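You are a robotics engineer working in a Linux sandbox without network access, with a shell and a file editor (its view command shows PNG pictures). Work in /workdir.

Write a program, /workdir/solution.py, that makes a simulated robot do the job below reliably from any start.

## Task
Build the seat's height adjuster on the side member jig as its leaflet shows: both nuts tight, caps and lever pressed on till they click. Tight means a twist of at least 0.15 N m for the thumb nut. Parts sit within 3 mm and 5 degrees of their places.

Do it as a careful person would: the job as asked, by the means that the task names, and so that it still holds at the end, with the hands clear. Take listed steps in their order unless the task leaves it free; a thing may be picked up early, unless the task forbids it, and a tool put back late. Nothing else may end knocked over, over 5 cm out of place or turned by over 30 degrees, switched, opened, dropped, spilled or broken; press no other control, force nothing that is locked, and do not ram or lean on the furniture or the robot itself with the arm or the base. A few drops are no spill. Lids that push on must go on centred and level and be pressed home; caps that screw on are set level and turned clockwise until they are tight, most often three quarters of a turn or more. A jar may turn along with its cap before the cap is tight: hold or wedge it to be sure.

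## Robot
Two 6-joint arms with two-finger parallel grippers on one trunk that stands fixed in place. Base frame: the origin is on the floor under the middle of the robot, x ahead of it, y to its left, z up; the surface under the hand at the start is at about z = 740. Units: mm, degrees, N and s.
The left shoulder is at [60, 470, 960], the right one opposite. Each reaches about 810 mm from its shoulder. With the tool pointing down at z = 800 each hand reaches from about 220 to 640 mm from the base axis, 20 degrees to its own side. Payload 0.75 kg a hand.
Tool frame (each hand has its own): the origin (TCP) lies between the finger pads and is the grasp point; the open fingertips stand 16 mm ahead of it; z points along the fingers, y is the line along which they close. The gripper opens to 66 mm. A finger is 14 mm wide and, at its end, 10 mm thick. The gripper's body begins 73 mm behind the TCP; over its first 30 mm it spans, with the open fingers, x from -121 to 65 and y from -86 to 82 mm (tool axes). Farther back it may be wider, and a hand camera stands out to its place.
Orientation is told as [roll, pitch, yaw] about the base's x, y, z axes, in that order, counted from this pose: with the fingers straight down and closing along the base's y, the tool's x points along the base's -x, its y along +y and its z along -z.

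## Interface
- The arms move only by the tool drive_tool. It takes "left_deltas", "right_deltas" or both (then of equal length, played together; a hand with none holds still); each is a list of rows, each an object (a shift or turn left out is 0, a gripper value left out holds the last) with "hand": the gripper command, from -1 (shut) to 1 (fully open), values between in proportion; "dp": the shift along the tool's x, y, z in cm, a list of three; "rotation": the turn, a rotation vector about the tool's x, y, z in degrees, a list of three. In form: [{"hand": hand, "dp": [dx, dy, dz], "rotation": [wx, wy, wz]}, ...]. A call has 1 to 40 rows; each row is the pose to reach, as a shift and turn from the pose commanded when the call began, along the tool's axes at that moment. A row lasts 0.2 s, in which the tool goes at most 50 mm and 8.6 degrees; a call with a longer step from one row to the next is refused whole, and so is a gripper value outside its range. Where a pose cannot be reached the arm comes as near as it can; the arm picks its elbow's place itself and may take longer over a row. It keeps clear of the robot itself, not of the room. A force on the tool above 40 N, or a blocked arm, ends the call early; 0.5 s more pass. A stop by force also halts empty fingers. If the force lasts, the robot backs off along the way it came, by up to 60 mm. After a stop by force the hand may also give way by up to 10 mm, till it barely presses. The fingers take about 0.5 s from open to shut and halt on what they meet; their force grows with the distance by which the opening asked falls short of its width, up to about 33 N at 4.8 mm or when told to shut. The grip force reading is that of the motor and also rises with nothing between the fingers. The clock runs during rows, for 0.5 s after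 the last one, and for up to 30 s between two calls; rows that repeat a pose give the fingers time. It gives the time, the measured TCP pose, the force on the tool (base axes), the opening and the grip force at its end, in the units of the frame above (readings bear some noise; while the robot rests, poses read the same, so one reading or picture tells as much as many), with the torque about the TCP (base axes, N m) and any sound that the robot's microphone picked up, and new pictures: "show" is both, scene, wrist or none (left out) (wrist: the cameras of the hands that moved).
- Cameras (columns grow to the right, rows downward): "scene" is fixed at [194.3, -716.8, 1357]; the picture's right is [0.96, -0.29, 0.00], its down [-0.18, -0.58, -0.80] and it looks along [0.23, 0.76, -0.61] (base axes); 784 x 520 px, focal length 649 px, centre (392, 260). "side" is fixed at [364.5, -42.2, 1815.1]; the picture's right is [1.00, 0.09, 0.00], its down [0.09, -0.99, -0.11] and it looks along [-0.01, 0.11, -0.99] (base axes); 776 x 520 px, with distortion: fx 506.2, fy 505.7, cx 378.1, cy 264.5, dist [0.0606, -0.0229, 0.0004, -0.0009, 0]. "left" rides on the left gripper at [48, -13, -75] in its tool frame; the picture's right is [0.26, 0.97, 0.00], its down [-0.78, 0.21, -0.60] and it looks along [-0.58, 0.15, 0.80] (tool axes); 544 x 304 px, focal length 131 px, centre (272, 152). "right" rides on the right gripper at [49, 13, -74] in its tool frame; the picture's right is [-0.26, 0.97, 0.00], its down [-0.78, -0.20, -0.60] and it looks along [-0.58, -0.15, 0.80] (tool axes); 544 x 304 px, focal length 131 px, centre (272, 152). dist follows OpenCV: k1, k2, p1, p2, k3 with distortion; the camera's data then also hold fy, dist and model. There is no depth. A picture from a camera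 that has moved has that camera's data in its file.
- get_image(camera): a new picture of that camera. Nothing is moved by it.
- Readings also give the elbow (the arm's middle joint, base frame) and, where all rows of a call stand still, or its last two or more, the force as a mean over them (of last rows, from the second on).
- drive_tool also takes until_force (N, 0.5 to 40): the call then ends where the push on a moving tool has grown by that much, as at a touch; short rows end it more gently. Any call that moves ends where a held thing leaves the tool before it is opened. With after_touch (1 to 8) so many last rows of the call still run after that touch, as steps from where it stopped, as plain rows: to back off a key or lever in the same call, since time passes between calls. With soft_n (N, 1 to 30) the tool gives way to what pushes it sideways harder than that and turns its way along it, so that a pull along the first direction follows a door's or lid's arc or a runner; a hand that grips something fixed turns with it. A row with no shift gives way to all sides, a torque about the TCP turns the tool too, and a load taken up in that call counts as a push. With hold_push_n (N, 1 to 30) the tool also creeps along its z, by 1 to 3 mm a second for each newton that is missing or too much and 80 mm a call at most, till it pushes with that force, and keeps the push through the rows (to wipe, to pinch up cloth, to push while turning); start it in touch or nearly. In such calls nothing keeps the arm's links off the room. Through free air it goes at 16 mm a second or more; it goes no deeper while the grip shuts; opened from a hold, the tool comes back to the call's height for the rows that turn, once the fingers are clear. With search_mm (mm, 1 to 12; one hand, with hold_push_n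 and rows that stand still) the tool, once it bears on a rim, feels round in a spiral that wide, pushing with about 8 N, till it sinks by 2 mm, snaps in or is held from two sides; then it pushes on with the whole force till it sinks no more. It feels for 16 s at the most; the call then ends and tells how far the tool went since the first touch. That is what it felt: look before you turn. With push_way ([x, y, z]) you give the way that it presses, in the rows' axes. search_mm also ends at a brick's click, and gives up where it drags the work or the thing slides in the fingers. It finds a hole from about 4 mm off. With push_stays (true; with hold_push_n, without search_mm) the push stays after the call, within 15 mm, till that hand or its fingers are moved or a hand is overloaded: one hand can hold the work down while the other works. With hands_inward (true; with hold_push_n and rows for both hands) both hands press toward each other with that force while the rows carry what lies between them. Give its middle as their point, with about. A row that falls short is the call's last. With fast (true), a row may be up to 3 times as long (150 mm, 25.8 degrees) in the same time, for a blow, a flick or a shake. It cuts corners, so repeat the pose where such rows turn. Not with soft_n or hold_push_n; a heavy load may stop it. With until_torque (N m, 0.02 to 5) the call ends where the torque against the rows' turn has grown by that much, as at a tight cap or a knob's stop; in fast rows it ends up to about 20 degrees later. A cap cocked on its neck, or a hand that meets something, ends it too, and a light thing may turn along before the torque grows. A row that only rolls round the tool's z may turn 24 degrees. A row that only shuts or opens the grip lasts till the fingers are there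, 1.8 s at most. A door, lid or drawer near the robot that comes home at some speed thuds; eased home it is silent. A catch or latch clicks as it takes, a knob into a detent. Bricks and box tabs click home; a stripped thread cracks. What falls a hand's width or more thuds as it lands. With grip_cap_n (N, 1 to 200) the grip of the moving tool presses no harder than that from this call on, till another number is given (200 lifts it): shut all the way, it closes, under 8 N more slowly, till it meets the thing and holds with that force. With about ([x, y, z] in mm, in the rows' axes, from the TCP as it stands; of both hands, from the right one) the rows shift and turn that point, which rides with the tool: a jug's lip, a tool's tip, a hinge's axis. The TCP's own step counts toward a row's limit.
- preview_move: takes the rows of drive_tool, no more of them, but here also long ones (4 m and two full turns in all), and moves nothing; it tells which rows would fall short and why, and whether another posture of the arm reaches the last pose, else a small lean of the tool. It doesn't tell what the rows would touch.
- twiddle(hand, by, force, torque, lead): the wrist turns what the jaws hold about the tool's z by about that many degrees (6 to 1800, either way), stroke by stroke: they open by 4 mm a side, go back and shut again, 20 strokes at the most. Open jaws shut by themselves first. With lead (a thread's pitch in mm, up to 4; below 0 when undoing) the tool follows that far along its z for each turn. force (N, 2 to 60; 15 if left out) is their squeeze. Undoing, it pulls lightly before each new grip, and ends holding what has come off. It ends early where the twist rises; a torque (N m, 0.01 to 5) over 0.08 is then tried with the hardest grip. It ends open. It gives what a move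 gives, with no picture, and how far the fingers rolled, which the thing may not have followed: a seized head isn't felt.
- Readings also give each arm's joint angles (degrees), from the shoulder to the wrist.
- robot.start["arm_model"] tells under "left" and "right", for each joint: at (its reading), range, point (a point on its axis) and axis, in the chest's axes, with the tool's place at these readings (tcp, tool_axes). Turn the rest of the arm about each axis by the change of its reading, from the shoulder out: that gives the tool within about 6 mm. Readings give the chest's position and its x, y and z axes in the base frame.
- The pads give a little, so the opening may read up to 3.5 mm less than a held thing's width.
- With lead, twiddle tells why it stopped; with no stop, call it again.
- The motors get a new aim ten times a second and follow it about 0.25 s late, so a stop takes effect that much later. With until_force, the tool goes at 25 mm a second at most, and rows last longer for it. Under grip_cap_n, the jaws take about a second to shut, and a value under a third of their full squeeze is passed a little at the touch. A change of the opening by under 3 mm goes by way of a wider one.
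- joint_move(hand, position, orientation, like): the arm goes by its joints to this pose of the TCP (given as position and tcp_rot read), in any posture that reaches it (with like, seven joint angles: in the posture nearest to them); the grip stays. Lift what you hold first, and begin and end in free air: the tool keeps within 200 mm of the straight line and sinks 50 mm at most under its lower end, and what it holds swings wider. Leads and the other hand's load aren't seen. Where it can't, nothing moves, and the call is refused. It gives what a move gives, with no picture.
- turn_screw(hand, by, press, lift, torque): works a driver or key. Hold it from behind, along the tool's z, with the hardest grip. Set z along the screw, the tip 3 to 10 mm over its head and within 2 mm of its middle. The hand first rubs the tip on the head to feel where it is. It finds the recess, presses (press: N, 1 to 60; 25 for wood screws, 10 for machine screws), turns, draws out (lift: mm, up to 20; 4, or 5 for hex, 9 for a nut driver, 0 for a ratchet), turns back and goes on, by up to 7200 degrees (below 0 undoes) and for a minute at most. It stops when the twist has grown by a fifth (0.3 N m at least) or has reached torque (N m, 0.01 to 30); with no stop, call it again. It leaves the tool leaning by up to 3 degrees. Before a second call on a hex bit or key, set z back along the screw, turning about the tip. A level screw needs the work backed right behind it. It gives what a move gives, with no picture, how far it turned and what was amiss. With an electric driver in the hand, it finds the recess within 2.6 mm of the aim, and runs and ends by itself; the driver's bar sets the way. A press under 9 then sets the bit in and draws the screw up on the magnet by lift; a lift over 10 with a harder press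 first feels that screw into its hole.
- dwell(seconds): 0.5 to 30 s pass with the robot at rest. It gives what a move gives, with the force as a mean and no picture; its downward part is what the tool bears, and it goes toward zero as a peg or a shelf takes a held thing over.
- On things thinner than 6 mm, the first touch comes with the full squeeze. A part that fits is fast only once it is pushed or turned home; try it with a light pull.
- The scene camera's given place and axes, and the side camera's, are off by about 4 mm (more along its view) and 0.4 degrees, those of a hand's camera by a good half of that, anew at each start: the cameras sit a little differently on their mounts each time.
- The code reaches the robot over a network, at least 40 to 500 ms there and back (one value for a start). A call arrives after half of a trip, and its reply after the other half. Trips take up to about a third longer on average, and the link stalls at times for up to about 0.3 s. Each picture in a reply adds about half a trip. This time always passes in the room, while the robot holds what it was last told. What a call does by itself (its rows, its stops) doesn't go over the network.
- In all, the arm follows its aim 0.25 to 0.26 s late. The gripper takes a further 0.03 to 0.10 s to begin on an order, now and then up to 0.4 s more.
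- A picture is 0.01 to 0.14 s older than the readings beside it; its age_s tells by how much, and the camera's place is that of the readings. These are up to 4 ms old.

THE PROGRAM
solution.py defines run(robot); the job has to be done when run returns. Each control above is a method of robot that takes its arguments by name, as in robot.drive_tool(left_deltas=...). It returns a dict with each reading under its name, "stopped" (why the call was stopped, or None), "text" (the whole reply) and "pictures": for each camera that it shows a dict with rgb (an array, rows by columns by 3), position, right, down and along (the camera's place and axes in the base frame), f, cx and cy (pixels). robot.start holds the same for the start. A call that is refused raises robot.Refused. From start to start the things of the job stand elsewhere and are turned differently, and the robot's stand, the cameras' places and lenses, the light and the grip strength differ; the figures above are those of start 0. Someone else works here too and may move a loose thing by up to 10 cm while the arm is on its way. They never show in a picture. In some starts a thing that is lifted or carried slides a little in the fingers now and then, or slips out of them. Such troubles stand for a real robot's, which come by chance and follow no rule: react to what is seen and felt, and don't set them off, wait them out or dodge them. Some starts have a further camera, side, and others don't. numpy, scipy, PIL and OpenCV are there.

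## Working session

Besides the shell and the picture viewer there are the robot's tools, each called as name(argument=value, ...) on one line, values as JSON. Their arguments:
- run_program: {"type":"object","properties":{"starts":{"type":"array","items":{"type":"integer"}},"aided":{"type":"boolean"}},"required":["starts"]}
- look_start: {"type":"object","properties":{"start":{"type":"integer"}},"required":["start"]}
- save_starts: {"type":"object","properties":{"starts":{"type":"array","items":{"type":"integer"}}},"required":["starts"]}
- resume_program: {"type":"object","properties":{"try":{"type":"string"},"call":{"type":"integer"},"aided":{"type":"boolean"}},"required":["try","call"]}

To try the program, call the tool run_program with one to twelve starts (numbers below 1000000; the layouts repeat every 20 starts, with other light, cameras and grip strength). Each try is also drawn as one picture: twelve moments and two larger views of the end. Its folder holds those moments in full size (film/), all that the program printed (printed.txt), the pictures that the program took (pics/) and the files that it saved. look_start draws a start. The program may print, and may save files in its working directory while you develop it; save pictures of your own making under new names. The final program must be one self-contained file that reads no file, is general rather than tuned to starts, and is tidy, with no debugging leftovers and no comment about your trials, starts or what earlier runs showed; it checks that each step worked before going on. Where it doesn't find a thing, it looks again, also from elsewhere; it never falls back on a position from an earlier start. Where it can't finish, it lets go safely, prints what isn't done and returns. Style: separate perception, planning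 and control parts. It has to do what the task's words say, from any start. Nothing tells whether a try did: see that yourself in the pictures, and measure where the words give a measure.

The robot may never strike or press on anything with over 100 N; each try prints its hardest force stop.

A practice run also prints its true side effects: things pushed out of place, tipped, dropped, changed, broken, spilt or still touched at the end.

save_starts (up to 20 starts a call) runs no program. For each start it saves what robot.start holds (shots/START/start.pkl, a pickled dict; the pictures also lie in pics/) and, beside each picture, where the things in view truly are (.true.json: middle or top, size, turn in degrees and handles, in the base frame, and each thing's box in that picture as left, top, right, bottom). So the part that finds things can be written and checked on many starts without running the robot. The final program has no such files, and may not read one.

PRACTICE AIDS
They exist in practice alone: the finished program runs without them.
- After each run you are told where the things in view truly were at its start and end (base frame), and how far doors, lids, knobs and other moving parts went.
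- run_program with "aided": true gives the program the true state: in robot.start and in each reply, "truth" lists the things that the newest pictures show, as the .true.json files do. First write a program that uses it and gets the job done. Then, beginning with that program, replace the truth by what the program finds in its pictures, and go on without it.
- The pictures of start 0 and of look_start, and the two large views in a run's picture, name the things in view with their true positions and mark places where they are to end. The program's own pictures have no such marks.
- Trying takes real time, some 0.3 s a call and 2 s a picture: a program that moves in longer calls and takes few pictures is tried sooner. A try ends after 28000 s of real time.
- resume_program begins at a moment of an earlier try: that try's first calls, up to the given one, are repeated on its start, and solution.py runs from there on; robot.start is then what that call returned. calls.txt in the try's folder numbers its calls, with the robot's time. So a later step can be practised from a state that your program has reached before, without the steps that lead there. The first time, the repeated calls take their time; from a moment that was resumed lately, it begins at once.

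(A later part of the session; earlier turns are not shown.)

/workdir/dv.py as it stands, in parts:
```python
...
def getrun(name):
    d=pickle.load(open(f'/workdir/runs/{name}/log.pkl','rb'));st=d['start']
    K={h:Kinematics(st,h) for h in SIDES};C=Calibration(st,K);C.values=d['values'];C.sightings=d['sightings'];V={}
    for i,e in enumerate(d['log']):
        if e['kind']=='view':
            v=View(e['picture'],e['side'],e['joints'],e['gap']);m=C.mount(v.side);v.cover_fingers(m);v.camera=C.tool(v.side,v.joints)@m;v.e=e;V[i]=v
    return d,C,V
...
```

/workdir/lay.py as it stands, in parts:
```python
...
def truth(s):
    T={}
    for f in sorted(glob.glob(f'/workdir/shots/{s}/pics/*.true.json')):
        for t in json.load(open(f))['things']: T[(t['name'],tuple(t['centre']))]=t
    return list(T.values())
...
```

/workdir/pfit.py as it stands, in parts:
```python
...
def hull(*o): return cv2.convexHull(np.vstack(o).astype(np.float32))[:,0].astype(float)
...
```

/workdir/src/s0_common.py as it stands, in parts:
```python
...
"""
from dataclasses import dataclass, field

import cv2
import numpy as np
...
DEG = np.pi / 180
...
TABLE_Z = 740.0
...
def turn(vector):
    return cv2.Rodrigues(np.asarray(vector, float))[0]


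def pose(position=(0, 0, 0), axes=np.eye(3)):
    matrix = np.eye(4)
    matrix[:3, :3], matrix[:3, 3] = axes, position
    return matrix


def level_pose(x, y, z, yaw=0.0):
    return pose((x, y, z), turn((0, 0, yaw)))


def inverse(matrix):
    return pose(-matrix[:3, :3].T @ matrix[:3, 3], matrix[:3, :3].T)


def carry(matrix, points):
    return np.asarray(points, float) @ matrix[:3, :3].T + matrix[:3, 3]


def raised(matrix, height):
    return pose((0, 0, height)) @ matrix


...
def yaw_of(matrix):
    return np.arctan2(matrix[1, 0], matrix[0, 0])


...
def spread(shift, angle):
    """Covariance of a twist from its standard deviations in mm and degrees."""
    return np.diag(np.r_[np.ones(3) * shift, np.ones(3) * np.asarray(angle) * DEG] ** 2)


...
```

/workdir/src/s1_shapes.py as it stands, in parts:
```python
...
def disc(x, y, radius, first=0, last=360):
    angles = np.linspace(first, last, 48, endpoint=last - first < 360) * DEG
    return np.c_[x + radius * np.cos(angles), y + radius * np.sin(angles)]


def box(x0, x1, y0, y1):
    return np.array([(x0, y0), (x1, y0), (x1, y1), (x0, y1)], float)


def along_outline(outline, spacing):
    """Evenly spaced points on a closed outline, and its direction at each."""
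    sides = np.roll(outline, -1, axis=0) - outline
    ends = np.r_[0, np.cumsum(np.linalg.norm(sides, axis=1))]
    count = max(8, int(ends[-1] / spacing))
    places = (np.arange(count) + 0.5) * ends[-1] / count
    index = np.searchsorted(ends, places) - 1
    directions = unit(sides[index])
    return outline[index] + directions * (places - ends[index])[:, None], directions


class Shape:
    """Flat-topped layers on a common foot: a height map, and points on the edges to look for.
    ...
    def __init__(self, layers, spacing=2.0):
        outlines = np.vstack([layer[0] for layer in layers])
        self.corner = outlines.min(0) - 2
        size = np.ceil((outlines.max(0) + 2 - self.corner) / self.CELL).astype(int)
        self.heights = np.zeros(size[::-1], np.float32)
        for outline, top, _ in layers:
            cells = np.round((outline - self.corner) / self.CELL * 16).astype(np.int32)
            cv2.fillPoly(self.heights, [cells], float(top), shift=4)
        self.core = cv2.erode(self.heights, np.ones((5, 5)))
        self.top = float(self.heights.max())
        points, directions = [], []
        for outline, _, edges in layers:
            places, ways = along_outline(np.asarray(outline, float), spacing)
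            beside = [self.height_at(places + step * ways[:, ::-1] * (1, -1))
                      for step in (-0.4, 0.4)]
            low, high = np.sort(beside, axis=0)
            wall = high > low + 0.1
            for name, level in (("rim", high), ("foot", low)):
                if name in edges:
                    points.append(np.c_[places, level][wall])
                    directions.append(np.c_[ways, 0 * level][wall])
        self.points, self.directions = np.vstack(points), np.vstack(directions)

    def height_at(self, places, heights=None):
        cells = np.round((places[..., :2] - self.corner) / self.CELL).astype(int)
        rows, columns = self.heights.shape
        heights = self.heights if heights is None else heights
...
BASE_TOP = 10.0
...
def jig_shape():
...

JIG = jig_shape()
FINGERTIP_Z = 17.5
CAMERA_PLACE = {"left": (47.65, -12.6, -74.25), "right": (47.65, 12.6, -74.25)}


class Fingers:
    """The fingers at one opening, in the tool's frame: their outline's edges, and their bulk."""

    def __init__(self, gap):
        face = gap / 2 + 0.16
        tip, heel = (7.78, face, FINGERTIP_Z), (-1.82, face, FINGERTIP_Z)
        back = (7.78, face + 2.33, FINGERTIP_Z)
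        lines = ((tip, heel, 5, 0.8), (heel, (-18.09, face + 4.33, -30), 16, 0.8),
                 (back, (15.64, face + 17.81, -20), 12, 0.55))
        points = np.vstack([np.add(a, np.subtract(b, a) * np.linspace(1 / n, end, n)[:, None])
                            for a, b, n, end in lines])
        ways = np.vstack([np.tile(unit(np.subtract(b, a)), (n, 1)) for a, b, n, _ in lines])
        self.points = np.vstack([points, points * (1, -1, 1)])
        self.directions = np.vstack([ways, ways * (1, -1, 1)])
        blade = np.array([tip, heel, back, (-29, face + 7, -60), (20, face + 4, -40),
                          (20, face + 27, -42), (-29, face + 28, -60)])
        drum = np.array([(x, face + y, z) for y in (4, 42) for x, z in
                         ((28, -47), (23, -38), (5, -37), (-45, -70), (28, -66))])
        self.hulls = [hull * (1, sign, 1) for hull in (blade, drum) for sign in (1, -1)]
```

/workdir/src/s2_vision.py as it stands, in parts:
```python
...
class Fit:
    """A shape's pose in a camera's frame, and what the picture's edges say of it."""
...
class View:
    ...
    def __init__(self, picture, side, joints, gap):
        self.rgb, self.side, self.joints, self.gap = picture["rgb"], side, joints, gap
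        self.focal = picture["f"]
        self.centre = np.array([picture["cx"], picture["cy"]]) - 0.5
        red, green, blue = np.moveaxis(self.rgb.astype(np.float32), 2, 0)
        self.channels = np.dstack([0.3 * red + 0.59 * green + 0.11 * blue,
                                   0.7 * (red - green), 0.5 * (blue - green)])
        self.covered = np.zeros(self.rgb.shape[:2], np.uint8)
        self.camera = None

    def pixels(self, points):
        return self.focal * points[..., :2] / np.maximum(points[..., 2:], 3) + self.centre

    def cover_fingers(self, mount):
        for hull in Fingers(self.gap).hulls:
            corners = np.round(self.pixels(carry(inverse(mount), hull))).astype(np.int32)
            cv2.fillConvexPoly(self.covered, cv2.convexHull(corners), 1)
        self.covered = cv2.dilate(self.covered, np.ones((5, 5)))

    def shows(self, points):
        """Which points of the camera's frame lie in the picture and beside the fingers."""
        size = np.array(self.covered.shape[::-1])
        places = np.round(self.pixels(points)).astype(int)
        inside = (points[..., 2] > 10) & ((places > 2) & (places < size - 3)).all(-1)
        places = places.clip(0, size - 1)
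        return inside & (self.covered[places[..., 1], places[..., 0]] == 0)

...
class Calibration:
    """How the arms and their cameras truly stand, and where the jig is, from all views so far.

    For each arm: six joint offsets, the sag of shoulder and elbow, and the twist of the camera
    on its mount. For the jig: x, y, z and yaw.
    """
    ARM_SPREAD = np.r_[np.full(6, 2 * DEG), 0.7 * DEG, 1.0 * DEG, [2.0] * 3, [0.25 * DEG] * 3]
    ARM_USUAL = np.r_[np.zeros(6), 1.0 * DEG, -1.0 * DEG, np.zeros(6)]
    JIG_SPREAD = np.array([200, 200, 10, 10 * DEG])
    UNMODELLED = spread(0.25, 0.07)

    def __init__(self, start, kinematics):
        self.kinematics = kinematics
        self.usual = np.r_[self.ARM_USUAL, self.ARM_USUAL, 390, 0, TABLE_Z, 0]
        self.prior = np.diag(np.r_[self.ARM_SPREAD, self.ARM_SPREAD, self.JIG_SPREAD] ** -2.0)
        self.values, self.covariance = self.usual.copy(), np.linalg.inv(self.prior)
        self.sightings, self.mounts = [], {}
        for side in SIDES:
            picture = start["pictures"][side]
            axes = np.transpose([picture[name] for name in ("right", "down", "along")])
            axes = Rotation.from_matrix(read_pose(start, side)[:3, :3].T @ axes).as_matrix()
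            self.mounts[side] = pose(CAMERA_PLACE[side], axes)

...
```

View /workdir/v/a.png

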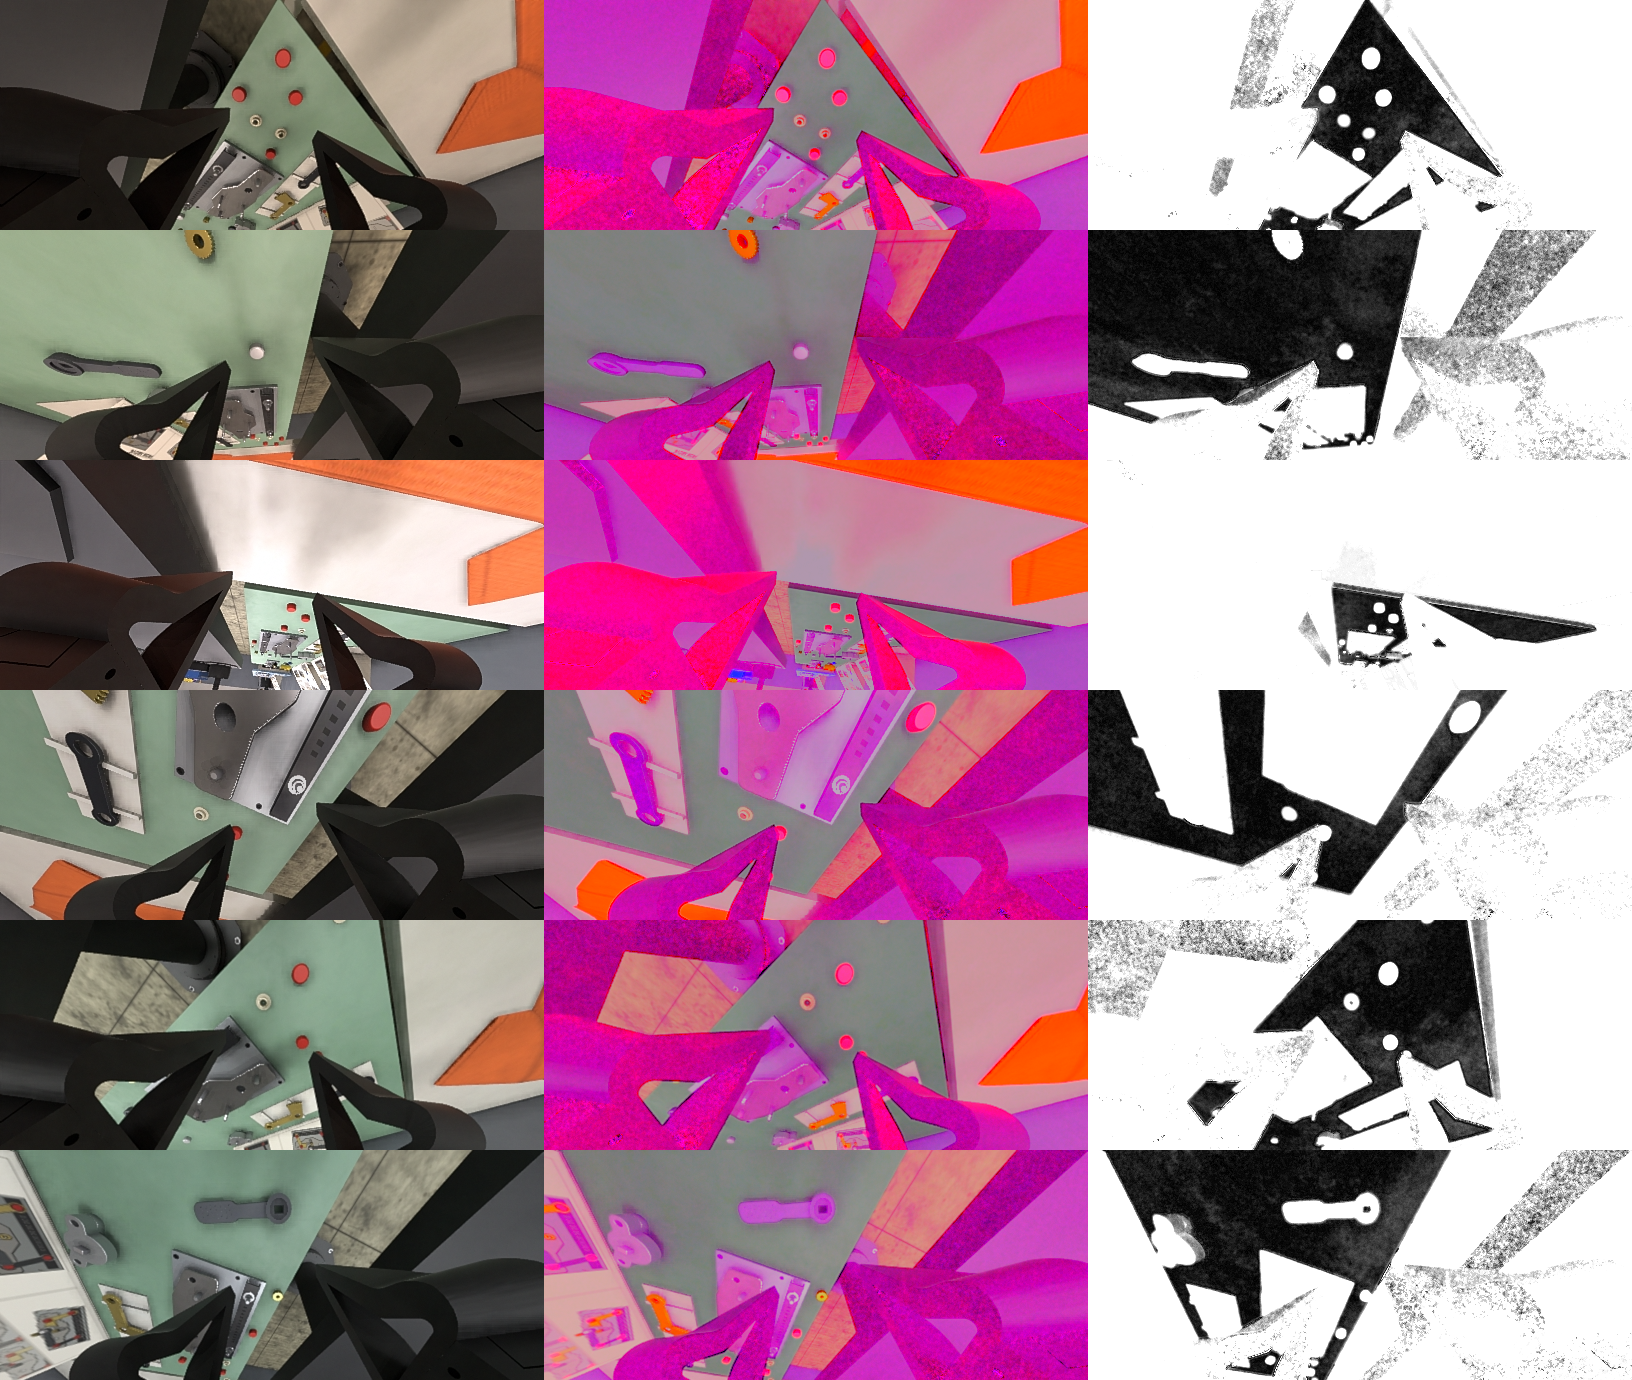

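View /workdir/v/lay.png

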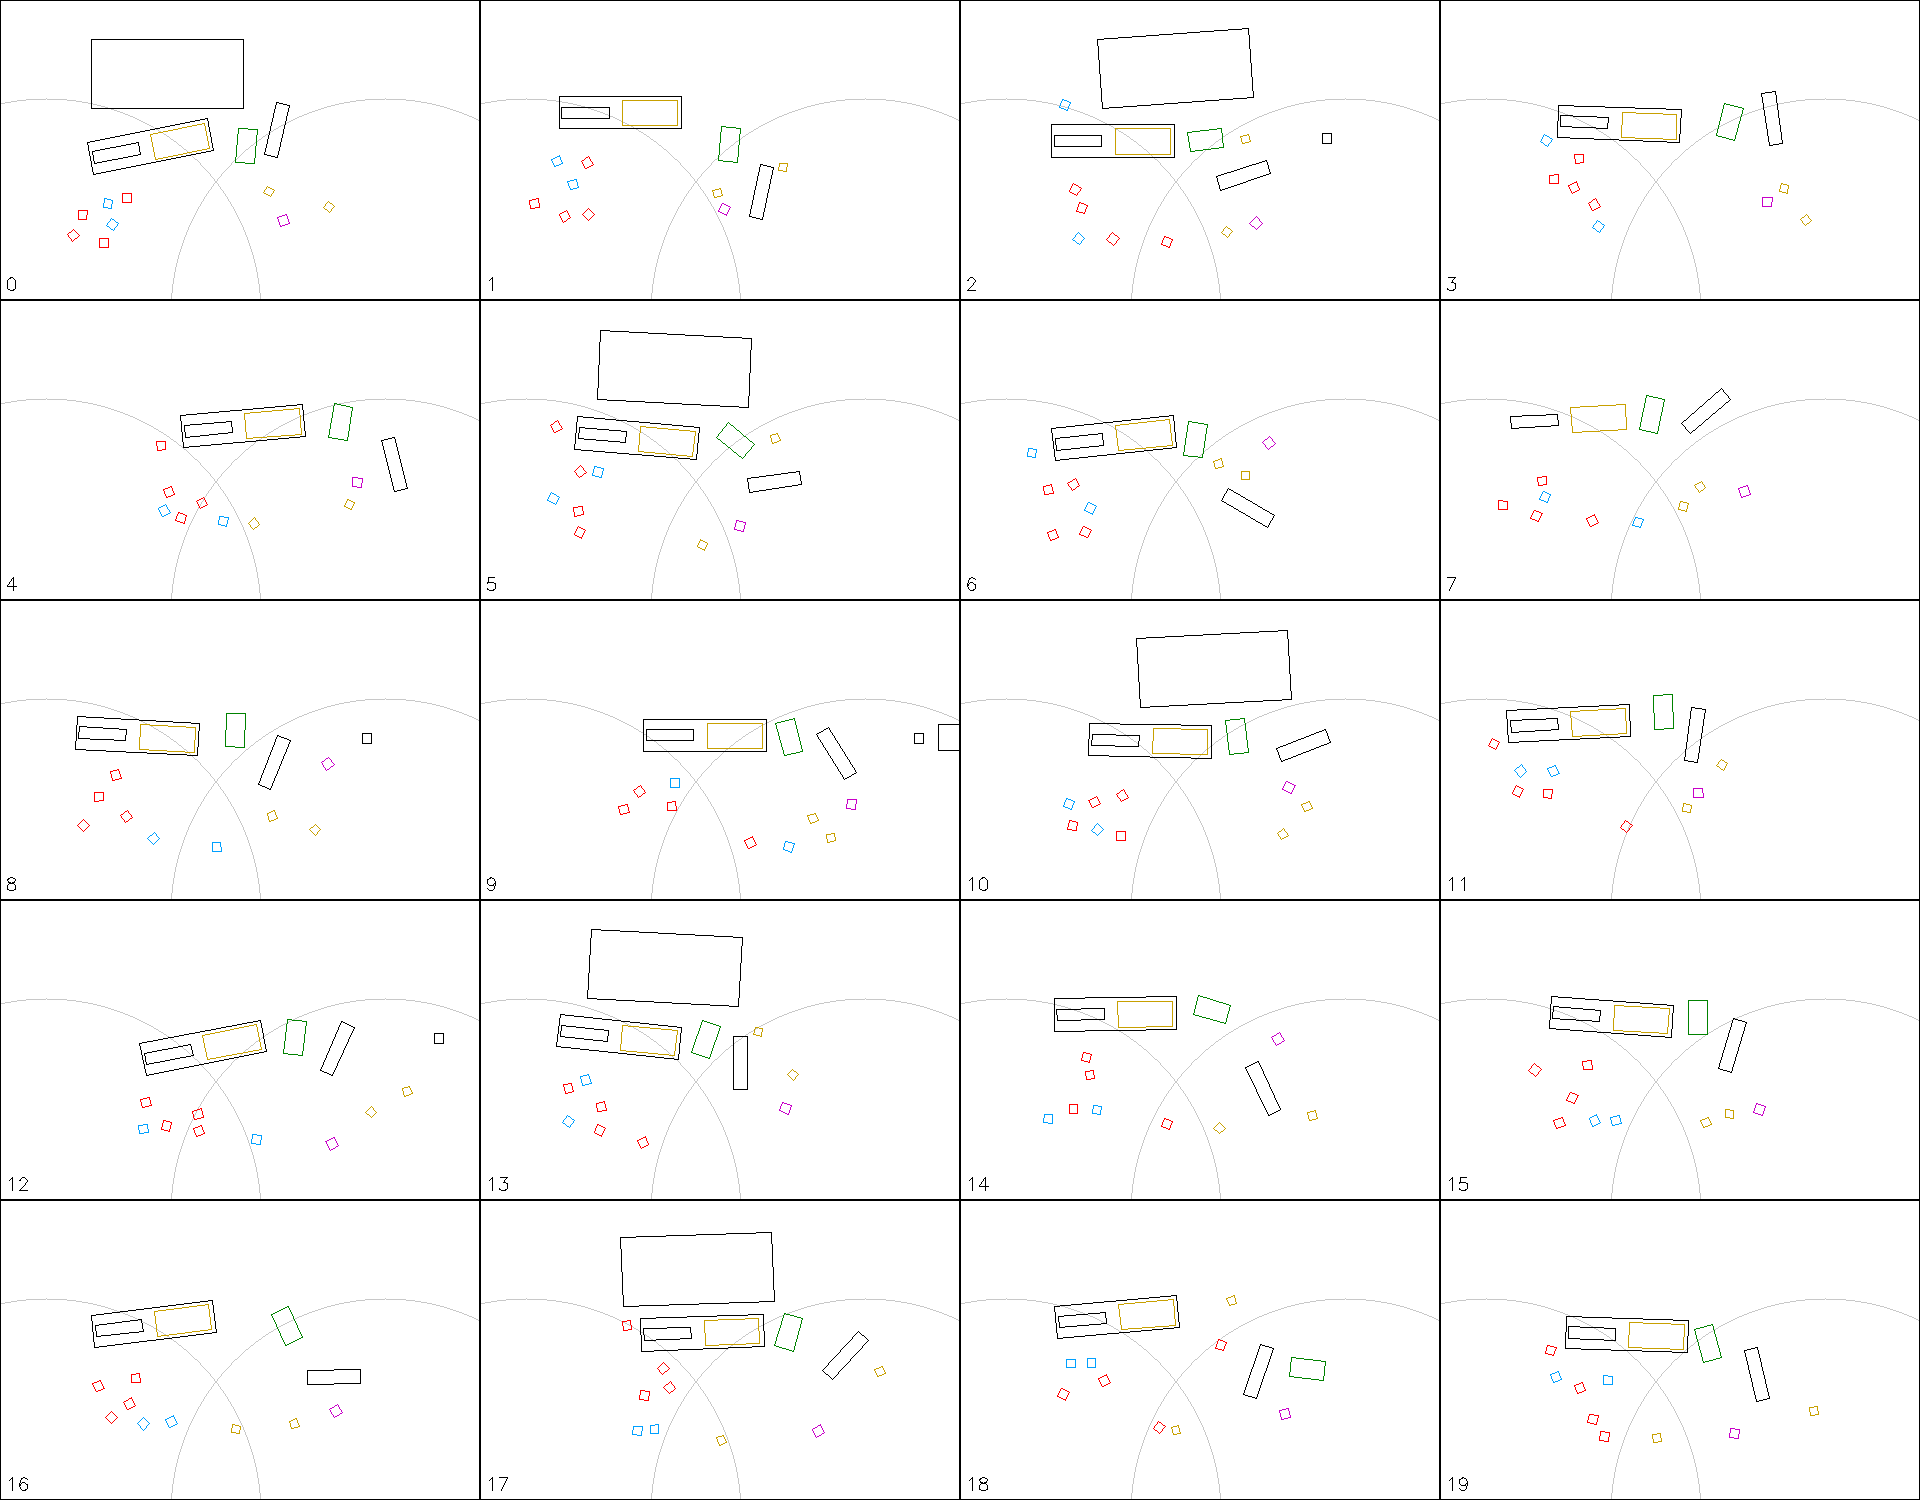

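```bash
cd /workdir
python3 - <<'E'
import re
p='src/s1_shapes.py';s=open(p).read()
s=s.replace('''def along_outline(''','''def hull(*outlines):
    return cv2.convexHull(np.vstack(outlines).astype(np.float32))[:, 0].astype(float)


def along_outline(''')
s=s.replace('''        self.points, self.directions = np.vstack(points), np.vstack(directions)
''','''        self.points, self.directions = np.vstack(points), np.vstack(directions)
        self.outlines = [np.asarray(outline, float) for outline, top, _ in layers if top > 0]
        self.middle = (outlines.min(0) + outlines.max(0)) / 2
        self.radius = np.linalg.norm(outlines - self.middle, axis=1).max()
''')
s=s.replace('''JIG = jig_shape()
''','''JIG = jig_shape()
BOTH = "rim foot"


def link_shape(*extras):
    """A bar with an eye at either end; the origin lies midway."""
    layers = [(box(-49.8, 49.8, -10.9, 10.9), 6, BOTH), *extras]
    for radius, top, edges in ((15.85, 6, BOTH), (8.6, 0, "rim")):
        layers += [(disc(x, 0, radius), top, edges) for x in (-49.8, 49.8)]
    return Shape(layers)


def ratchet_shape():
    layers = [(disc(0, 0, 26.5), 29, "rim")]
    layers += [(hull(disc(0, 0, 10.7), disc(x, 12, 10.7)), 29, "rim") for x in (-36, 36)]
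    layers += [(disc(x, 12, 4.8), 0, "rim") for x in (-36, 36)]
    return Shape(layers + [(box(-4, 4, -6, 6), 40, ""), (box(-3.4, 3.4, -5.4, 5.4), 41, "rim")])


def lever_shape():
    handle = hull(*[disc(x, y, 9) for x in (74, 119) for y in (-4.7, 4.7)])
    return Shape([(box(0, 70, -9.5, 9.5), 10, BOTH), (handle, 9.5, BOTH),
                  (disc(0, 0, 18.8), 16, BOTH), (disc(0, 0, 13.3), 11, "rim"),
                  (box(-6.9, 6.9, -4.9, 4.9), 0, "rim")])


def round_shape(*steps):
    return Shape([(disc(0, 0, radius), top, edges) for radius, top, edges in steps], spacing=1.5)


def yellow(plan):
    return (plan.blue < -0.1) & (plan.red > 0.03) & (plan.red < 0.6)


def grey(plan):
    return ~plan.table & (plan.blue > 0.05) & (plan.red < 0.35)


@dataclass(eq=False)
class Kind:
    """A kind of part. Its frame lies at its foot."""
    name: str
    count: int
    shape: Shape
    colour: object          # picks its cells from a Plan
    grips: tuple            # (x, height of the fingertips, yaw of the hand, width)
    period: float = 0.0     # the turn after which it looks the same; 0 if it is round
    bulk: float = 7.0       # the height at which its outline shows best
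    stored: float = 0.0     # how far above the table it is laid out
    balance: tuple = (0, 0)


BUSH = Kind("pivot bush", 2,
            round_shape((12, 2.3, "rim"), (8, 9, BOTH), (7, 10, ""), (5.25, 0, "rim")),
            lambda plan: (abs(plan.blue) < 0.08) & (plan.red > 0.08) & (plan.red < 0.35),
            ((0, 4.0, 0, 16),), bulk=3)
CAP = Kind("retaining cap", 4, round_shape((11.8, 12.5, BOTH), (10, 14, "rim")),
           lambda plan: (plan.red > 0.45) & (plan.blue > -0.35), ((0, 4.0, 0, 24),))
NUT = Kind("thumb nut", 2, round_shape((10.6, 16, BOTH), (4.1, 0, "rim")),
           lambda plan: yellow(plan) | (~plan.table & (plan.shade > 0.25) & (plan.blue < 0.05)),
           ((0, 5.0, 0, 21.5),), bulk=8)
HUB_CAP = Kind("hub cap", 1, round_shape((12.8, 12.3, BOTH), (11, 14, "rim")),
               lambda plan: grey(plan) & (plan.shade > -0.35), ((0, 6.5, 0, 26),))
FRONT_LINK = Kind("front link", 1, link_shape(), lambda plan: grey(plan) & (plan.shade < -0.5),
                  tuple((x, -1.0, yaw, 22) for x in (-12, 0, 12) for yaw in (0, np.pi)),
                  period=np.pi, bulk=4, stored=12)
TOOTHED_LINK = Kind(
    "toothed link", 1,
    link_shape((hull(disc(-49.8, 0, 15.6), disc(-49.8, 0, 49.5, -131, -84)), 6, BOTH),
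               (np.vstack([(-49.8, 0), disc(-49.8, 0, 52, -131, -84)]), 6, "")),
    yellow, tuple((x, -1.0, yaw, 22) for x in (-20, -10) for yaw in (0, np.pi)),
    period=2 * np.pi, bulk=4, stored=12, balance=(-22, -9))
RATCHET = Kind("ratchet unit", 1, ratchet_shape(), grey,
               tuple((0, 31.0, k * np.pi / 2, (12, 8)[k % 2]) for k in range(4)),
               period=2 * np.pi, bulk=24)
LEVER = Kind("height lever", 1, lever_shape(), lambda plan: grey(plan) & (plan.shade < -0.15),
             tuple((x, 2.5, yaw, 19) for x in (38, 50) for yaw in (0, np.pi)),
             period=2 * np.pi, stored=0, balance=(50, 0))
KINDS = (BUSH, CAP, NUT, HUB_CAP, FRONT_LINK, TOOTHED_LINK, RATCHET, LEVER)

''')
open(p,'w').write(s)

p='src/s2_vision.py';s=open(p).read()
s=s.replace("np.r_[np.full(6, 2 * DEG), 0.7 * DEG, 1.0 * DEG,","np.r_[np.full(6, 2 * DEG), 0.5 * DEG, 0.5 * DEG,")
s=s.replace("    ARM_USUAL = np.r_[np.zeros(6), 1.0 * DEG, -1.0 * DEG, np.zeros(6)]\n","")
s=s.replace("np.r_[self.ARM_USUAL, self.ARM_USUAL, 390, 0, TABLE_Z, 0]","np.r_[np.zeros(28), 390, 0, TABLE_Z, 0]")
s=s.replace("np.array([200, 200, 10, 10 * DEG])","np.array([200, 200, 0.3, 10 * DEG])")
s=s.replace('''        self.camera = None

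''','''        self.camera = None

    @cached_property
    def colours(self):
        """Logarithms relative to the green table's: shade, and tints toward red and blue."""
        red, green, blue = np.moveaxis(np.log(self.rgb.astype(np.float32) + 4), 2, 0)
        colours = np.dstack([green, red - green, blue - green])
        samples = colours[::3, ::3][(self.covered[::3, ::3] == 0) & (green[::3, ::3] > 4)]
        greenness = -samples[:, 1] - samples[:, 2]
        table = (greenness > 0.18) & (greenness < 0.5) & (samples[:, 1] < 0.08)
        return colours - np.median(samples[table] if table.any() else samples, axis=0)

''',1)
open(p,'w').write(s)
p='src/s0_common.py';s=open(p).read()
s=s.replace("from dataclasses import dataclass, field\n","from dataclasses import dataclass, field\nfrom functools import cached_property\n")
open(p,'w').write(s)
E
cat > src/s3_find.py <<'E'


# ======================================================================================
# Perception: finding things by colour
# ======================================================================================

class Plan:
    """A picture's colours as seen from straight above, true to scale at one height."""

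    def __init__(self, view, height, area, cell):
        x0, x1, y0, y1 = area
        self.cell = cell
        x, y = np.meshgrid(np.arange(x0, x1, cell), np.arange(y0, y1, cell))
        self.places = np.dstack([x, y])
        points = np.dstack([x, y, 0 * x + height])
        rays = points - view.camera[:3, 3]
        self.slant = np.linalg.norm(rays[..., :2], axis=2) / -rays[..., 2]
        points = carry(inverse(view.camera), points)
        self.valid = view.shows(points)
        pixels = view.pixels(points).astype(np.float32)
        colours = cv2.remap(view.colours, pixels[..., 0], pixels[..., 1], cv2.INTER_LINEAR)
        self.shade, self.red, self.blue = np.moveaxis(colours, 2, 0)
        self.table = np.hypot(self.red, self.blue) < 0.09

    def stamp(self, outlines, yaw, radius):
        """A square mask with the turned outlines filled in."""
        half = int(radius / self.cell)
        mask = np.zeros((2 * half + 1, 2 * half + 1), np.float32)
        for outline in outlines:
            cells = outline @ turn((0, 0, yaw))[:2, :2].T / self.cell + half
            cv2.fillPoly(mask, [np.round(cells * 16).astype(np.int32)], 1.0, shift=4)
        return mask

    def grown(self, mask, margin):
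        size = 2 * round(margin / self.cell) + 1
        return cv2.dilate(mask, cv2.getStructuringElement(cv2.MORPH_ELLIPSE, (size, size)))

    def vote(self, evidence, stamp):
        """For each place of the stamp, the share of it that agrees less the share that does not."""
        signed = np.where(self.valid, 2 * evidence.astype(np.float32) - 1, 0).astype(np.float32)
        return cv2.filter2D(signed, -1, stamp / abs(stamp).sum(), borderType=cv2.BORDER_CONSTANT)


def jig_guesses(view):
    """Likely poses of the jig: a grey plate on the green table, with a dark rail."""
    plan = Plan(view, TABLE_Z + BASE_TOP, (220, 580, -420, 420), 3.0)
    guesses = []
    for yaw in np.arange(-9, 10, 3) * DEG:
        plate = plan.stamp([box(-88, 88, -148, 148)], yaw, 210)
        border = plan.stamp([box(-104, 104, -168, 168)], yaw, 210) - plate
        rail = plan.stamp([box(-78, -54, -140, 140)], yaw, 210)
        score = (plan.vote(~plan.table, plate) + plan.vote(plan.table, border)
                 + 0.5 * plan.vote(plan.shade < -0.45, rail))
        best = np.unravel_index(score.argmax(), score.shape)
        guesses.append((score[best], level_pose(*plan.places[best], TABLE_Z, yaw)))
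    return [guess for _, guess in sorted(guesses, key=lambda pair: -pair[0])]


def first_jig_fit(view, expected, covariance):
    """The best fit of the jig where the camera's place is only roughly known."""
    best = Fit(expected)
    for guess in jig_guesses(view)[:4]:
        for height in (0, -12, 12):
            first = inverse(view.camera) @ raised(guess, height)
            fit = view.fit(JIG, first, covariance, (12, 10, 8, 5, 3, 2, 1.5))
            if fit.agreement * fit.seen > best.agreement * best.seen:
                best = fit
            if best.agreement > 0.88 and best.seen > 350:
                return best
    return best


def part_guesses(view, kind, foot, area):
    """Poses at which a patch of a part's colour has its outline, each with a score up to 1."""
    shape = kind.shape
    plan = Plan(view, foot + kind.bulk, area, 3.0 if kind.period else 2.0)
    evidence, outlines = kind.colour(plan), [each - shape.middle for each in shape.outlines]
    yaws, scores = np.arange(0, kind.period or 0.1, 10 * DEG), []
    for yaw in yaws:
        body = plan.stamp(outlines, yaw, shape.radius + 14)
        border = plan.grown(body, 10) - plan.grown(body, 3)
        scores.append(plan.vote(evidence, body / body.sum() - border / border.sum()))
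    score, guesses = np.max(scores, axis=0) * (plan.slant < 1.8), []
    while score.max() > 0.45 and len(guesses) < kind.count + 2:
        best = np.unravel_index(score.argmax(), score.shape)
        yaw = yaws[np.argmax([each[best] for each in scores])]
        at = level_pose(*plan.places[best], foot, yaw) @ level_pose(*-shape.middle, 0)
        guesses.append((score[best], at))
        score[np.linalg.norm(plan.places - plan.places[best], axis=2) < 20] = 0
    return guesses


def detect(view, kind, foot, area, others=()):
    """Parts of a kind that stand at one height, each with the weight of the evidence."""
    found, into = [], inverse(view.camera)
    others = [(shape, into @ at) for shape, at in others]
    doubt = spread((4, 4, 0.3), (0.1, 0.1, 5 if kind.period else 0.01))
    for score, guess in part_guesses(view, kind, foot, area):
        fit = view.fit(kind.shape, into @ guess, doubt, (4, 3, 2, 1.5), others)
        if fit.agreement > 0.45 and fit.seen > 0.3 * len(kind.shape.points):
            nearness = min(1, 200 / np.linalg.norm(fit.pose[:3, 3]))
            found.append((score * fit.agreement * nearness, view.camera @ fit.pose))
    return found
E
cat > t9.py <<'E'
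from dv import *
import time,collections
from lay import truth
for name,s in(('008_start0',0),('008_start9',9),('008_start14',14)):
    d,C,V=getrun(name);T=truth(s);t0=time.time();R=collections.defaultdict(list);vs=list(V.values())[::3]
    for v in vs:
        for k in KINDS:
            for w,at in detect(v,k,TABLE_Z+k.stored,(215,720,-620,500),[(JIG,C.jig)]):
                c=carry(at,np.r_[k.shape.middle,0])[:2];t=min(T,key=lambda t:np.hypot(*(c-t['centre'][:2])))
                dist=np.hypot(*(c-t['centre'][:2]))
                R[k.name,(t['name'][:9],*t['centre'][:2]) if dist<14 else('none',*(np.round(c/20)*20))].append((w,yaw_of(at)/DEG))
    print(name,len(vs),(time.time()-t0)/len(vs))
    for k in sorted(R):
        a=np.array(R[k]);print('  ',k[0][:9],k[1][0],int(k[1][1]),int(k[1][2]),'n',len(a),'max %.2f sum %.1f'%(a[:,0].max(),a[:,0].sum()),np.round(a[:,1]).astype(int)[:7] if a[:,1].std()>.5 else'')
E
python3 t9.py
```

```text
008_start0 21 1.4621154921395438
   front lin front lin 505 277 n 6 max 0.46 sum 2.0 [101 101 101 101 100  96]
   front lin height le 569 -170 n 3 max 0.25 sum 0.7 [169 165 167]
   front lin none 300 -20 n 1 max 0.21 sum 0.2 
   front lin none 500 260 n 1 max 0.23 sum 0.2 
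   front lin none 500 300 n 1 max 0.23 sum 0.2 
   front lin none 500 320 n 1 max 0.15 sum 0.2 
   front lin none 540 -160 n 3 max 0.26 sum 0.7 
   front lin none 560 -180 n 1 max 0.16 sum 0.2 
   height le front lin 505 277 n 6 max 0.28 sum 1.2 [-79 -78 -82 -80 101 104]
   height le height le 569 -170 n 10 max 0.37 sum 2.5 [167 167 167 167 -10 167 166]
   height le none 300 -20 n 1 max 0.16 sum 0.2 
   height le none 340 200 n 1 max 0.18 sum 0.2 
   height le none 500 300 n 3 max 0.18 sum 0.5 [-81 -83 -80]
   height le none 520 260 n 1 max 0.13 sum 0.1 
   height le none 540 -160 n 2 max 0.16 sum 0.3 [165 168]
   height le none 580 -180 n 2 max 0.20 sum 0.4 [-16 -11]
   height le none 600 -180 n 1 max 0.21 sum 0.2 
   hub cap hub cap 317 -188 n 8 max 0.51 sum 3.8 
   hub cap none 360 0 n 1 max 0.14 sum 0.1 
   hub cap none 420 -80 n 1 max 0.18 sum 0.2 
   hub cap none 440 -80 n 1 max 0.20 sum 0.2 
   hub cap none 440 200 n 1 max 0.17 sum 0.2 
   hub cap none 520 -60 n 1 max 0.16 sum 0.2 
   hub cap none 520 260 n 1 max 0.23 sum 0.2 
   hub cap none 520 300 n 1 max 0.16 sum 0.2 
   hub cap none 520 320 n 3 max 0.20 sum 0.6 
   hub cap none 540 -100 n 2 max 0.19 sum 0.4 
   hub cap none 540 180 n 1 max 0.16 sum 0.2 
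   hub cap none 540 240 n 2 max 0.21 sum 0.4 
   hub cap none 540 260 n 2 max 0.20 sum 0.4 
   hub cap none 560 -120 n 1 max 0.12 sum 0.1 
   hub cap none 620 0 n 1 max 0.19 sum 0.2 
   hub cap none 620 60 n 1 max 0.20 sum 0.2 
   pivot bus none 220 -160 n 1 max 0.20 sum 0.2 
   pivot bus none 240 440 n 1 max 0.14 sum 0.1 
   pivot bus none 260 440 n 1 max 0.10 sum 0.1 
   pivot bus none 480 80 n 1 max 0.14 sum 0.1 
   pivot bus none 540 440 n 1 max 0.11 sum 0.1 
   pivot bus none 600 460 n 1 max 0.13 sum 0.1 
   pivot bus none 720 40 n 1 max 0.15 sum 0.1 
   pivot bus pivot bus 306 288 n 6 max 0.67 sum 3.1 
   pivot bus pivot bus 364 300 n 4 max 0.51 sum 1.7 
   ratchet u none 300 -80 n 1 max 0.17 sum 0.2 
   ratchet u none 360 -460 n 1 max 0.17 sum 0.2 
   ratchet u none 420 200 n 1 max 0.12 sum 0.1 
   ratchet u none 460 320 n 1 max 0.14 sum 0.1 
   ratchet u none 480 40 n 1 max 0.15 sum 0.1 
   ratchet u none 480 60 n 1 max 0.17 sum 0.2 
   ratchet u none 480 100 n 2 max 0.21 sum 0.4 [101 126]
   ratchet u none 500 -80 n 1 max 0.15 sum 0.1 
   ratchet u none 500 0 n 1 max 0.21 sum 0.2 
   ratchet u none 500 20 n 1 max 0.19 sum 0.2 
   ratchet u none 500 40 n 2 max 0.18 sum 0.3 [-36 -37]
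   ratchet u none 500 60 n 4 max 0.23 sum 0.8 [-28 -35 -37  97]
   ratchet u none 500 80 n 4 max 0.27 sum 0.8 [-77 -83 -79 -80]
   ratchet u none 500 100 n 3 max 0.28 sum 0.7 [130 101 100]
   ratchet u none 520 -180 n 1 max 0.17 sum 0.2 
   ratchet u none 520 220 n 1 max 0.15 sum 0.2 
   ratchet u none 620 -40 n 1 max 0.15 sum 0.1 
   ratchet u ratchet u 524 -85 n 6 max 0.58 sum 2.2 [139  -4   0  -4  -3  -3]
   retaining none 680 200 n 1 max 0.10 sum 0.1 
   retaining none 680 300 n 1 max 0.13 sum 0.1 
   retaining retaining 255 311 n 5 max 0.69 sum 2.5 
   retaining retaining 277 397 n 5 max 0.65 sum 2.1 
   retaining retaining 333 370 n 6 max 0.63 sum 2.3 
   retaining retaining 380 247 n 8 max 0.61 sum 3.2 
   thumb nut none 440 -480 n 1 max 0.29 sum 0.3 
   thumb nut none 500 160 n 5 max 0.31 sum 0.9 
   thumb nut none 560 40 n 1 max 0.14 sum 0.1 
   thumb nut none 560 60 n 1 max 0.16 sum 0.2 
   thumb nut none 560 100 n 1 max 0.17 sum 0.2 
   thumb nut none 560 120 n 1 max 0.17 sum 0.2 
   thumb nut none 580 20 n 2 max 0.22 sum 0.3 
   thumb nut none 700 220 n 1 max 0.13 sum 0.1 
   thumb nut thumb nut 354 -314 n 6 max 0.56 sum 2.0 
   thumb nut thumb nut 398 -147 n 10 max 0.74 sum 5.0 
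   toothed l none 520 120 n 2 max 0.14 sum 0.2 [-81 -79]
   toothed l none 560 80 n 1 max 0.13 sum 0.1 
   toothed l none 580 80 n 3 max 0.26 sum 0.7 
   toothed l toothed l 537 100 n 11 max 0.50 sum 3.6 [-79 -82 -80 -69 -79 -79 -79]
008_start9 20 1.3727745771408082
   front lin front lin 555 72 n 7 max 0.52 sum 2.5 [91 90 91 86 89 90 90]
   front lin height le 503 -390 n 1 max 0.29 sum 0.3 
   front lin none 300 -20 n 1 max 0.21 sum 0.2 
   front lin none 300 0 n 1 max 0.15 sum 0.1 
   front lin none 440 -120 n 1 max 0.16 sum 0.2 
   front lin none 560 60 n 1 max 0.23 sum 0.2 
   front lin none 560 80 n 1 max 0.22 sum 0.2 
   front lin none 560 100 n 3 max 0.25 sum 0.7 [93 92 90]
   height le front lin 555 72 n 7 max 0.30 sum 1.5 [-91  90 -91 -89  81 -92  92]
   height le height le 503 -390 n 5 max 0.53 sum 1.8 
   height le none 300 -140 n 1 max 0.22 sum 0.2 
   height le none 300 -100 n 1 max 0.18 sum 0.2 
   height le none 320 -40 n 1 max 0.14 sum 0.1 
   height le none 320 -20 n 1 max 0.13 sum 0.1 
   height le none 520 -380 n 3 max 0.20 sum 0.6 [29 30 31]
   height le none 560 60 n 1 max 0.16 sum 0.2 
   height le none 560 80 n 1 max 0.19 sum 0.2 
   height le none 560 100 n 2 max 0.19 sum 0.4 
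   height le none 680 -120 n 1 max 0.19 sum 0.2 
   hub cap hub cap 363 -432 n 2 max 0.47 sum 0.9 
   hub cap none 300 0 n 1 max 0.24 sum 0.2 
   hub cap none 340 -120 n 1 max 0.18 sum 0.2 
   hub cap none 440 -20 n 2 max 0.28 sum 0.5 
   hub cap none 520 120 n 3 max 0.22 sum 0.5 
   hub cap none 520 140 n 1 max 0.13 sum 0.1 
   hub cap none 560 -140 n 1 max 0.14 sum 0.1 
   hub cap none 580 -180 n 1 max 0.24 sum 0.2 
   hub cap none 580 -40 n 1 max 0.17 sum 0.2 
   hub cap none 580 -20 n 1 max 0.21 sum 0.2 
   hub cap none 580 20 n 1 max 0.24 sum 0.2 
   hub cap none 580 40 n 2 max 0.24 sum 0.5 
   hub cap none 580 60 n 1 max 0.24 sum 0.2 
   hub cap none 580 100 n 3 max 0.23 sum 0.6 
   hub cap none 580 140 n 2 max 0.25 sum 0.4 
   hub cap toothed l 553 -108 n 1 max 0.17 sum 0.2 
   pivot bus none 220 -100 n 1 max 0.14 sum 0.1 
   pivot bus none 220 -60 n 2 max 0.24 sum 0.4 
   pivot bus none 220 -20 n 1 max 0.22 sum 0.2 
   pivot bus none 220 0 n 1 max 0.22 sum 0.2 
   pivot bus none 220 40 n 1 max 0.29 sum 0.3 
   pivot bus none 220 80 n 1 max 0.23 sum 0.2 
   pivot bus none 220 180 n 1 max 0.29 sum 0.3 
   pivot bus none 240 260 n 1 max 0.18 sum 0.2 
   pivot bus none 320 240 n 1 max 0.21 sum 0.2 
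   pivot bus none 400 260 n 1 max 0.23 sum 0.2 
   pivot bus none 420 40 n 1 max 0.33 sum 0.3 
   pivot bus none 440 240 n 1 max 0.18 sum 0.2 
   pivot bus none 480 240 n 1 max 0.15 sum 0.1 
   pivot bus none 520 240 n 1 max 0.17 sum 0.2 
   pivot bus none 640 -120 n 1 max 0.15 sum 0.2 
   pivot bus none 680 240 n 1 max 0.17 sum 0.2 
   pivot bus pivot bus 245 -257 n 2 max 0.57 sum 1.1 
   pivot bus pivot bus 421 58 n 9 max 0.74 sum 5.2 
   ratchet u none 300 -20 n 1 max 0.22 sum 0.2 
   ratchet u none 300 20 n 1 max 0.16 sum 0.2 
   ratchet u none 480 -380 n 1 max 0.16 sum 0.2 
   ratchet u none 500 -140 n 1 max 0.18 sum 0.2 
   ratchet u none 500 -100 n 2 max 0.27 sum 0.5 
   ratchet u none 520 -180 n 2 max 0.22 sum 0.4 
   ratchet u none 520 -160 n 1 max 0.19 sum 0.2 
   ratchet u none 520 -140 n 1 max 0.21 sum 0.2 
   ratchet u none 520 -120 n 4 max 0.27 sum 0.9 [-90 -92 -92  92]
   ratchet u none 520 -100 n 2 max 0.24 sum 0.4 [89 92]
   ratchet u none 520 -80 n 1 max 0.17 sum 0.2 
   ratchet u none 520 100 n 1 max 0.14 sum 0.1 
   ratchet u none 520 140 n 1 max 0.15 sum 0.1 
   ratchet u none 540 140 n 1 max 0.13 sum 0.1 
   ratchet u none 560 0 n 1 max 0.16 sum 0.2 
   ratchet u ratchet u 549 -259 n 6 max 0.59 sum 2.4 [19 13 15 14 13 13]
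   retaining retaining 257 -152 n 8 max 0.68 sum 4.0 
   retaining retaining 348 200 n 6 max 0.62 sum 2.7 
   retaining retaining 357 67 n 7 max 0.78 sum 3.5 
   retaining retaining 399 157 n 9 max 0.56 sum 3.9 
   thumb nut none 440 260 n 1 max 0.22 sum 0.2 
   thumb nut none 540 -80 n 1 max 0.11 sum 0.1 
   thumb nut none 540 -60 n 1 max 0.17 sum 0.2 
   thumb nut none 540 -40 n 2 max 0.22 sum 0.4 
   thumb nut none 580 -180 n 3 max 0.20 sum 0.6 
   thumb nut none 580 -160 n 5 max 0.20 sum 0.9 
   thumb nut none 580 -140 n 2 max 0.15 sum 0.3 
   thumb nut none 580 -120 n 2 max 0.14 sum 0.3 
   thumb nut none 580 -100 n 1 max 0.18 sum 0.2 
   thumb nut none 600 -180 n 1 max 0.13 sum 0.1 
   thumb nut none 600 -60 n 1 max 0.18 sum 0.2 
   thumb nut thumb nut 270 -376 n 1 max 0.89 sum 0.9 
   thumb nut thumb nut 324 -325 n 4 max 0.77 sum 2.1 
   toothed l none 560 -140 n 1 max 0.17 sum 0.2 
   toothed l none 560 -120 n 1 max 0.16 sum 0.2 
   toothed l none 560 -80 n 1 max 0.13 sum 0.1 
   toothed l none 600 -120 n 1 max 0.19 sum 0.2 
   toothed l toothed l 553 -108 n 9 max 0.48 sum 3.3 
008_start14 21 1.4333308537801106
   front lin front lin 612 265 n 3 max 0.41 sum 1.0 
   front lin height le 407 -242 n 5 max 0.24 sum 1.0 [29 24 24 23 28]
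   front lin none 620 240 n 2 max 0.22 sum 0.4 [89 91]
   front lin none 620 280 n 1 max 0.16 sum 0.2 
   height le front lin 612 265 n 1 max 0.14 sum 0.1 
   height le height le 407 -242 n 9 max 0.46 sum 3.6 
   height le none 380 -260 n 2 max 0.15 sum 0.3 
   height le none 400 -260 n 1 max 0.15 sum 0.2 
   height le none 420 -240 n 4 max 0.18 sum 0.6 [22 24 23 23]
   height le none 620 260 n 2 max 0.14 sum 0.3 [ 88 -88]
   height le none 620 280 n 3 max 0.19 sum 0.6 [90 95 89]
   height le none 620 300 n 1 max 0.13 sum 0.1 
   hub cap hub cap 544 -283 n 3 max 0.53 sum 1.2 
   hub cap none 500 -120 n 1 max 0.17 sum 0.2 
   hub cap none 500 140 n 1 max 0.29 sum 0.3 
   hub cap none 580 120 n 1 max 0.19 sum 0.2 
   hub cap none 580 320 n 2 max 0.25 sum 0.4 
   hub cap none 640 -80 n 1 max 0.11 sum 0.1 
   hub cap none 640 0 n 1 max 0.17 sum 0.2 
   hub cap none 640 240 n 1 max 0.18 sum 0.2 
   hub cap none 640 320 n 2 max 0.21 sum 0.4 
   hub cap none 660 -120 n 1 max 0.16 sum 0.2 
   hub cap none 660 -80 n 1 max 0.14 sum 0.1 
   hub cap none 680 -100 n 1 max 0.17 sum 0.2 
   hub cap none 720 -180 n 1 max 0.14 sum 0.1 
   pivot bus none 240 -180 n 1 max 0.27 sum 0.3 
   pivot bus none 240 -140 n 1 max 0.27 sum 0.3 
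   pivot bus none 260 -240 n 1 max 0.20 sum 0.2 
   pivot bus none 280 -140 n 1 max 0.20 sum 0.2 
   pivot bus none 280 -80 n 1 max 0.14 sum 0.1 
   pivot bus none 280 -20 n 1 max 0.18 sum 0.2 
   pivot bus none 340 -400 n 1 max 0.17 sum 0.2 
   pivot bus none 700 -100 n 1 max 0.14 sum 0.1 
   pivot bus none 700 20 n 1 max 0.15 sum 0.2 
   pivot bus none 700 140 n 1 max 0.13 sum 0.1 
   pivot bus pivot bus 322 355 n 3 max 0.45 sum 1.3 
   pivot bus pivot bus 347 219 n 6 max 0.59 sum 2.6 
   ratchet u none 360 -100 n 1 max 0.18 sum 0.2 
   ratchet u none 400 -200 n 1 max 0.17 sum 0.2 
   ratchet u none 420 -200 n 2 max 0.16 sum 0.3 [-160 -157]
   ratchet u none 440 -480 n 1 max 0.12 sum 0.1 
   ratchet u none 560 20 n 1 max 0.16 sum 0.2 
   ratchet u none 560 40 n 1 max 0.13 sum 0.1 
   ratchet u none 560 80 n 2 max 0.20 sum 0.4 [-47 -55]
   ratchet u none 580 0 n 2 max 0.16 sum 0.3 [-41 -49]
   ratchet u none 580 20 n 1 max 0.19 sum 0.2 
   ratchet u none 580 60 n 3 max 0.21 sum 0.5 [ -94   54 -132]
   ratchet u none 580 80 n 2 max 0.22 sum 0.4 [122 132]
   ratchet u none 600 320 n 1 max 0.15 sum 0.2 
   ratchet u ratchet u 625 -100 n 4 max 0.34 sum 1.2 [-105 -102 -107 -107]
   retaining retaining 308 25 n 12 max 0.81 sum 6.5 
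   retaining retaining 349 285 n 4 max 0.64 sum 1.7 
   retaining retaining 444 239 n 5 max 0.58 sum 2.4 
   retaining retaining 493 249 n 5 max 0.56 sum 2.3 
   thumb nut none 600 140 n 1 max 0.13 sum 0.1 
   thumb nut none 640 20 n 4 max 0.19 sum 0.6 
   thumb nut none 640 40 n 2 max 0.20 sum 0.4 
   thumb nut none 640 60 n 3 max 0.15 sum 0.4 
   thumb nut none 640 80 n 1 max 0.16 sum 0.2 
   thumb nut none 640 100 n 1 max 0.12 sum 0.1 
   thumb nut none 660 20 n 3 max 0.15 sum 0.4 
   thumb nut none 680 140 n 1 max 0.12 sum 0.1 
   thumb nut pivot bus 322 355 n 1 max 0.16 sum 0.2 
   thumb nut thumb nut 296 -121 n 11 max 0.73 sum 6.1 
   thumb nut thumb nut 331 -380 n 2 max 0.44 sum 0.7 
   toothed l none 620 60 n 2 max 0.18 sum 0.3 [-90 -91]
   toothed l none 620 100 n 1 max 0.13 sum 0.1 
   toothed l none 660 60 n 6 max 0.30 sum 1.2 [91 82 91 90 92 91]
   toothed l toothed l 613 85 n 7 max 0.55 sum 2.1 [-89 -88 -89 -90 -88 -93 -89]
```

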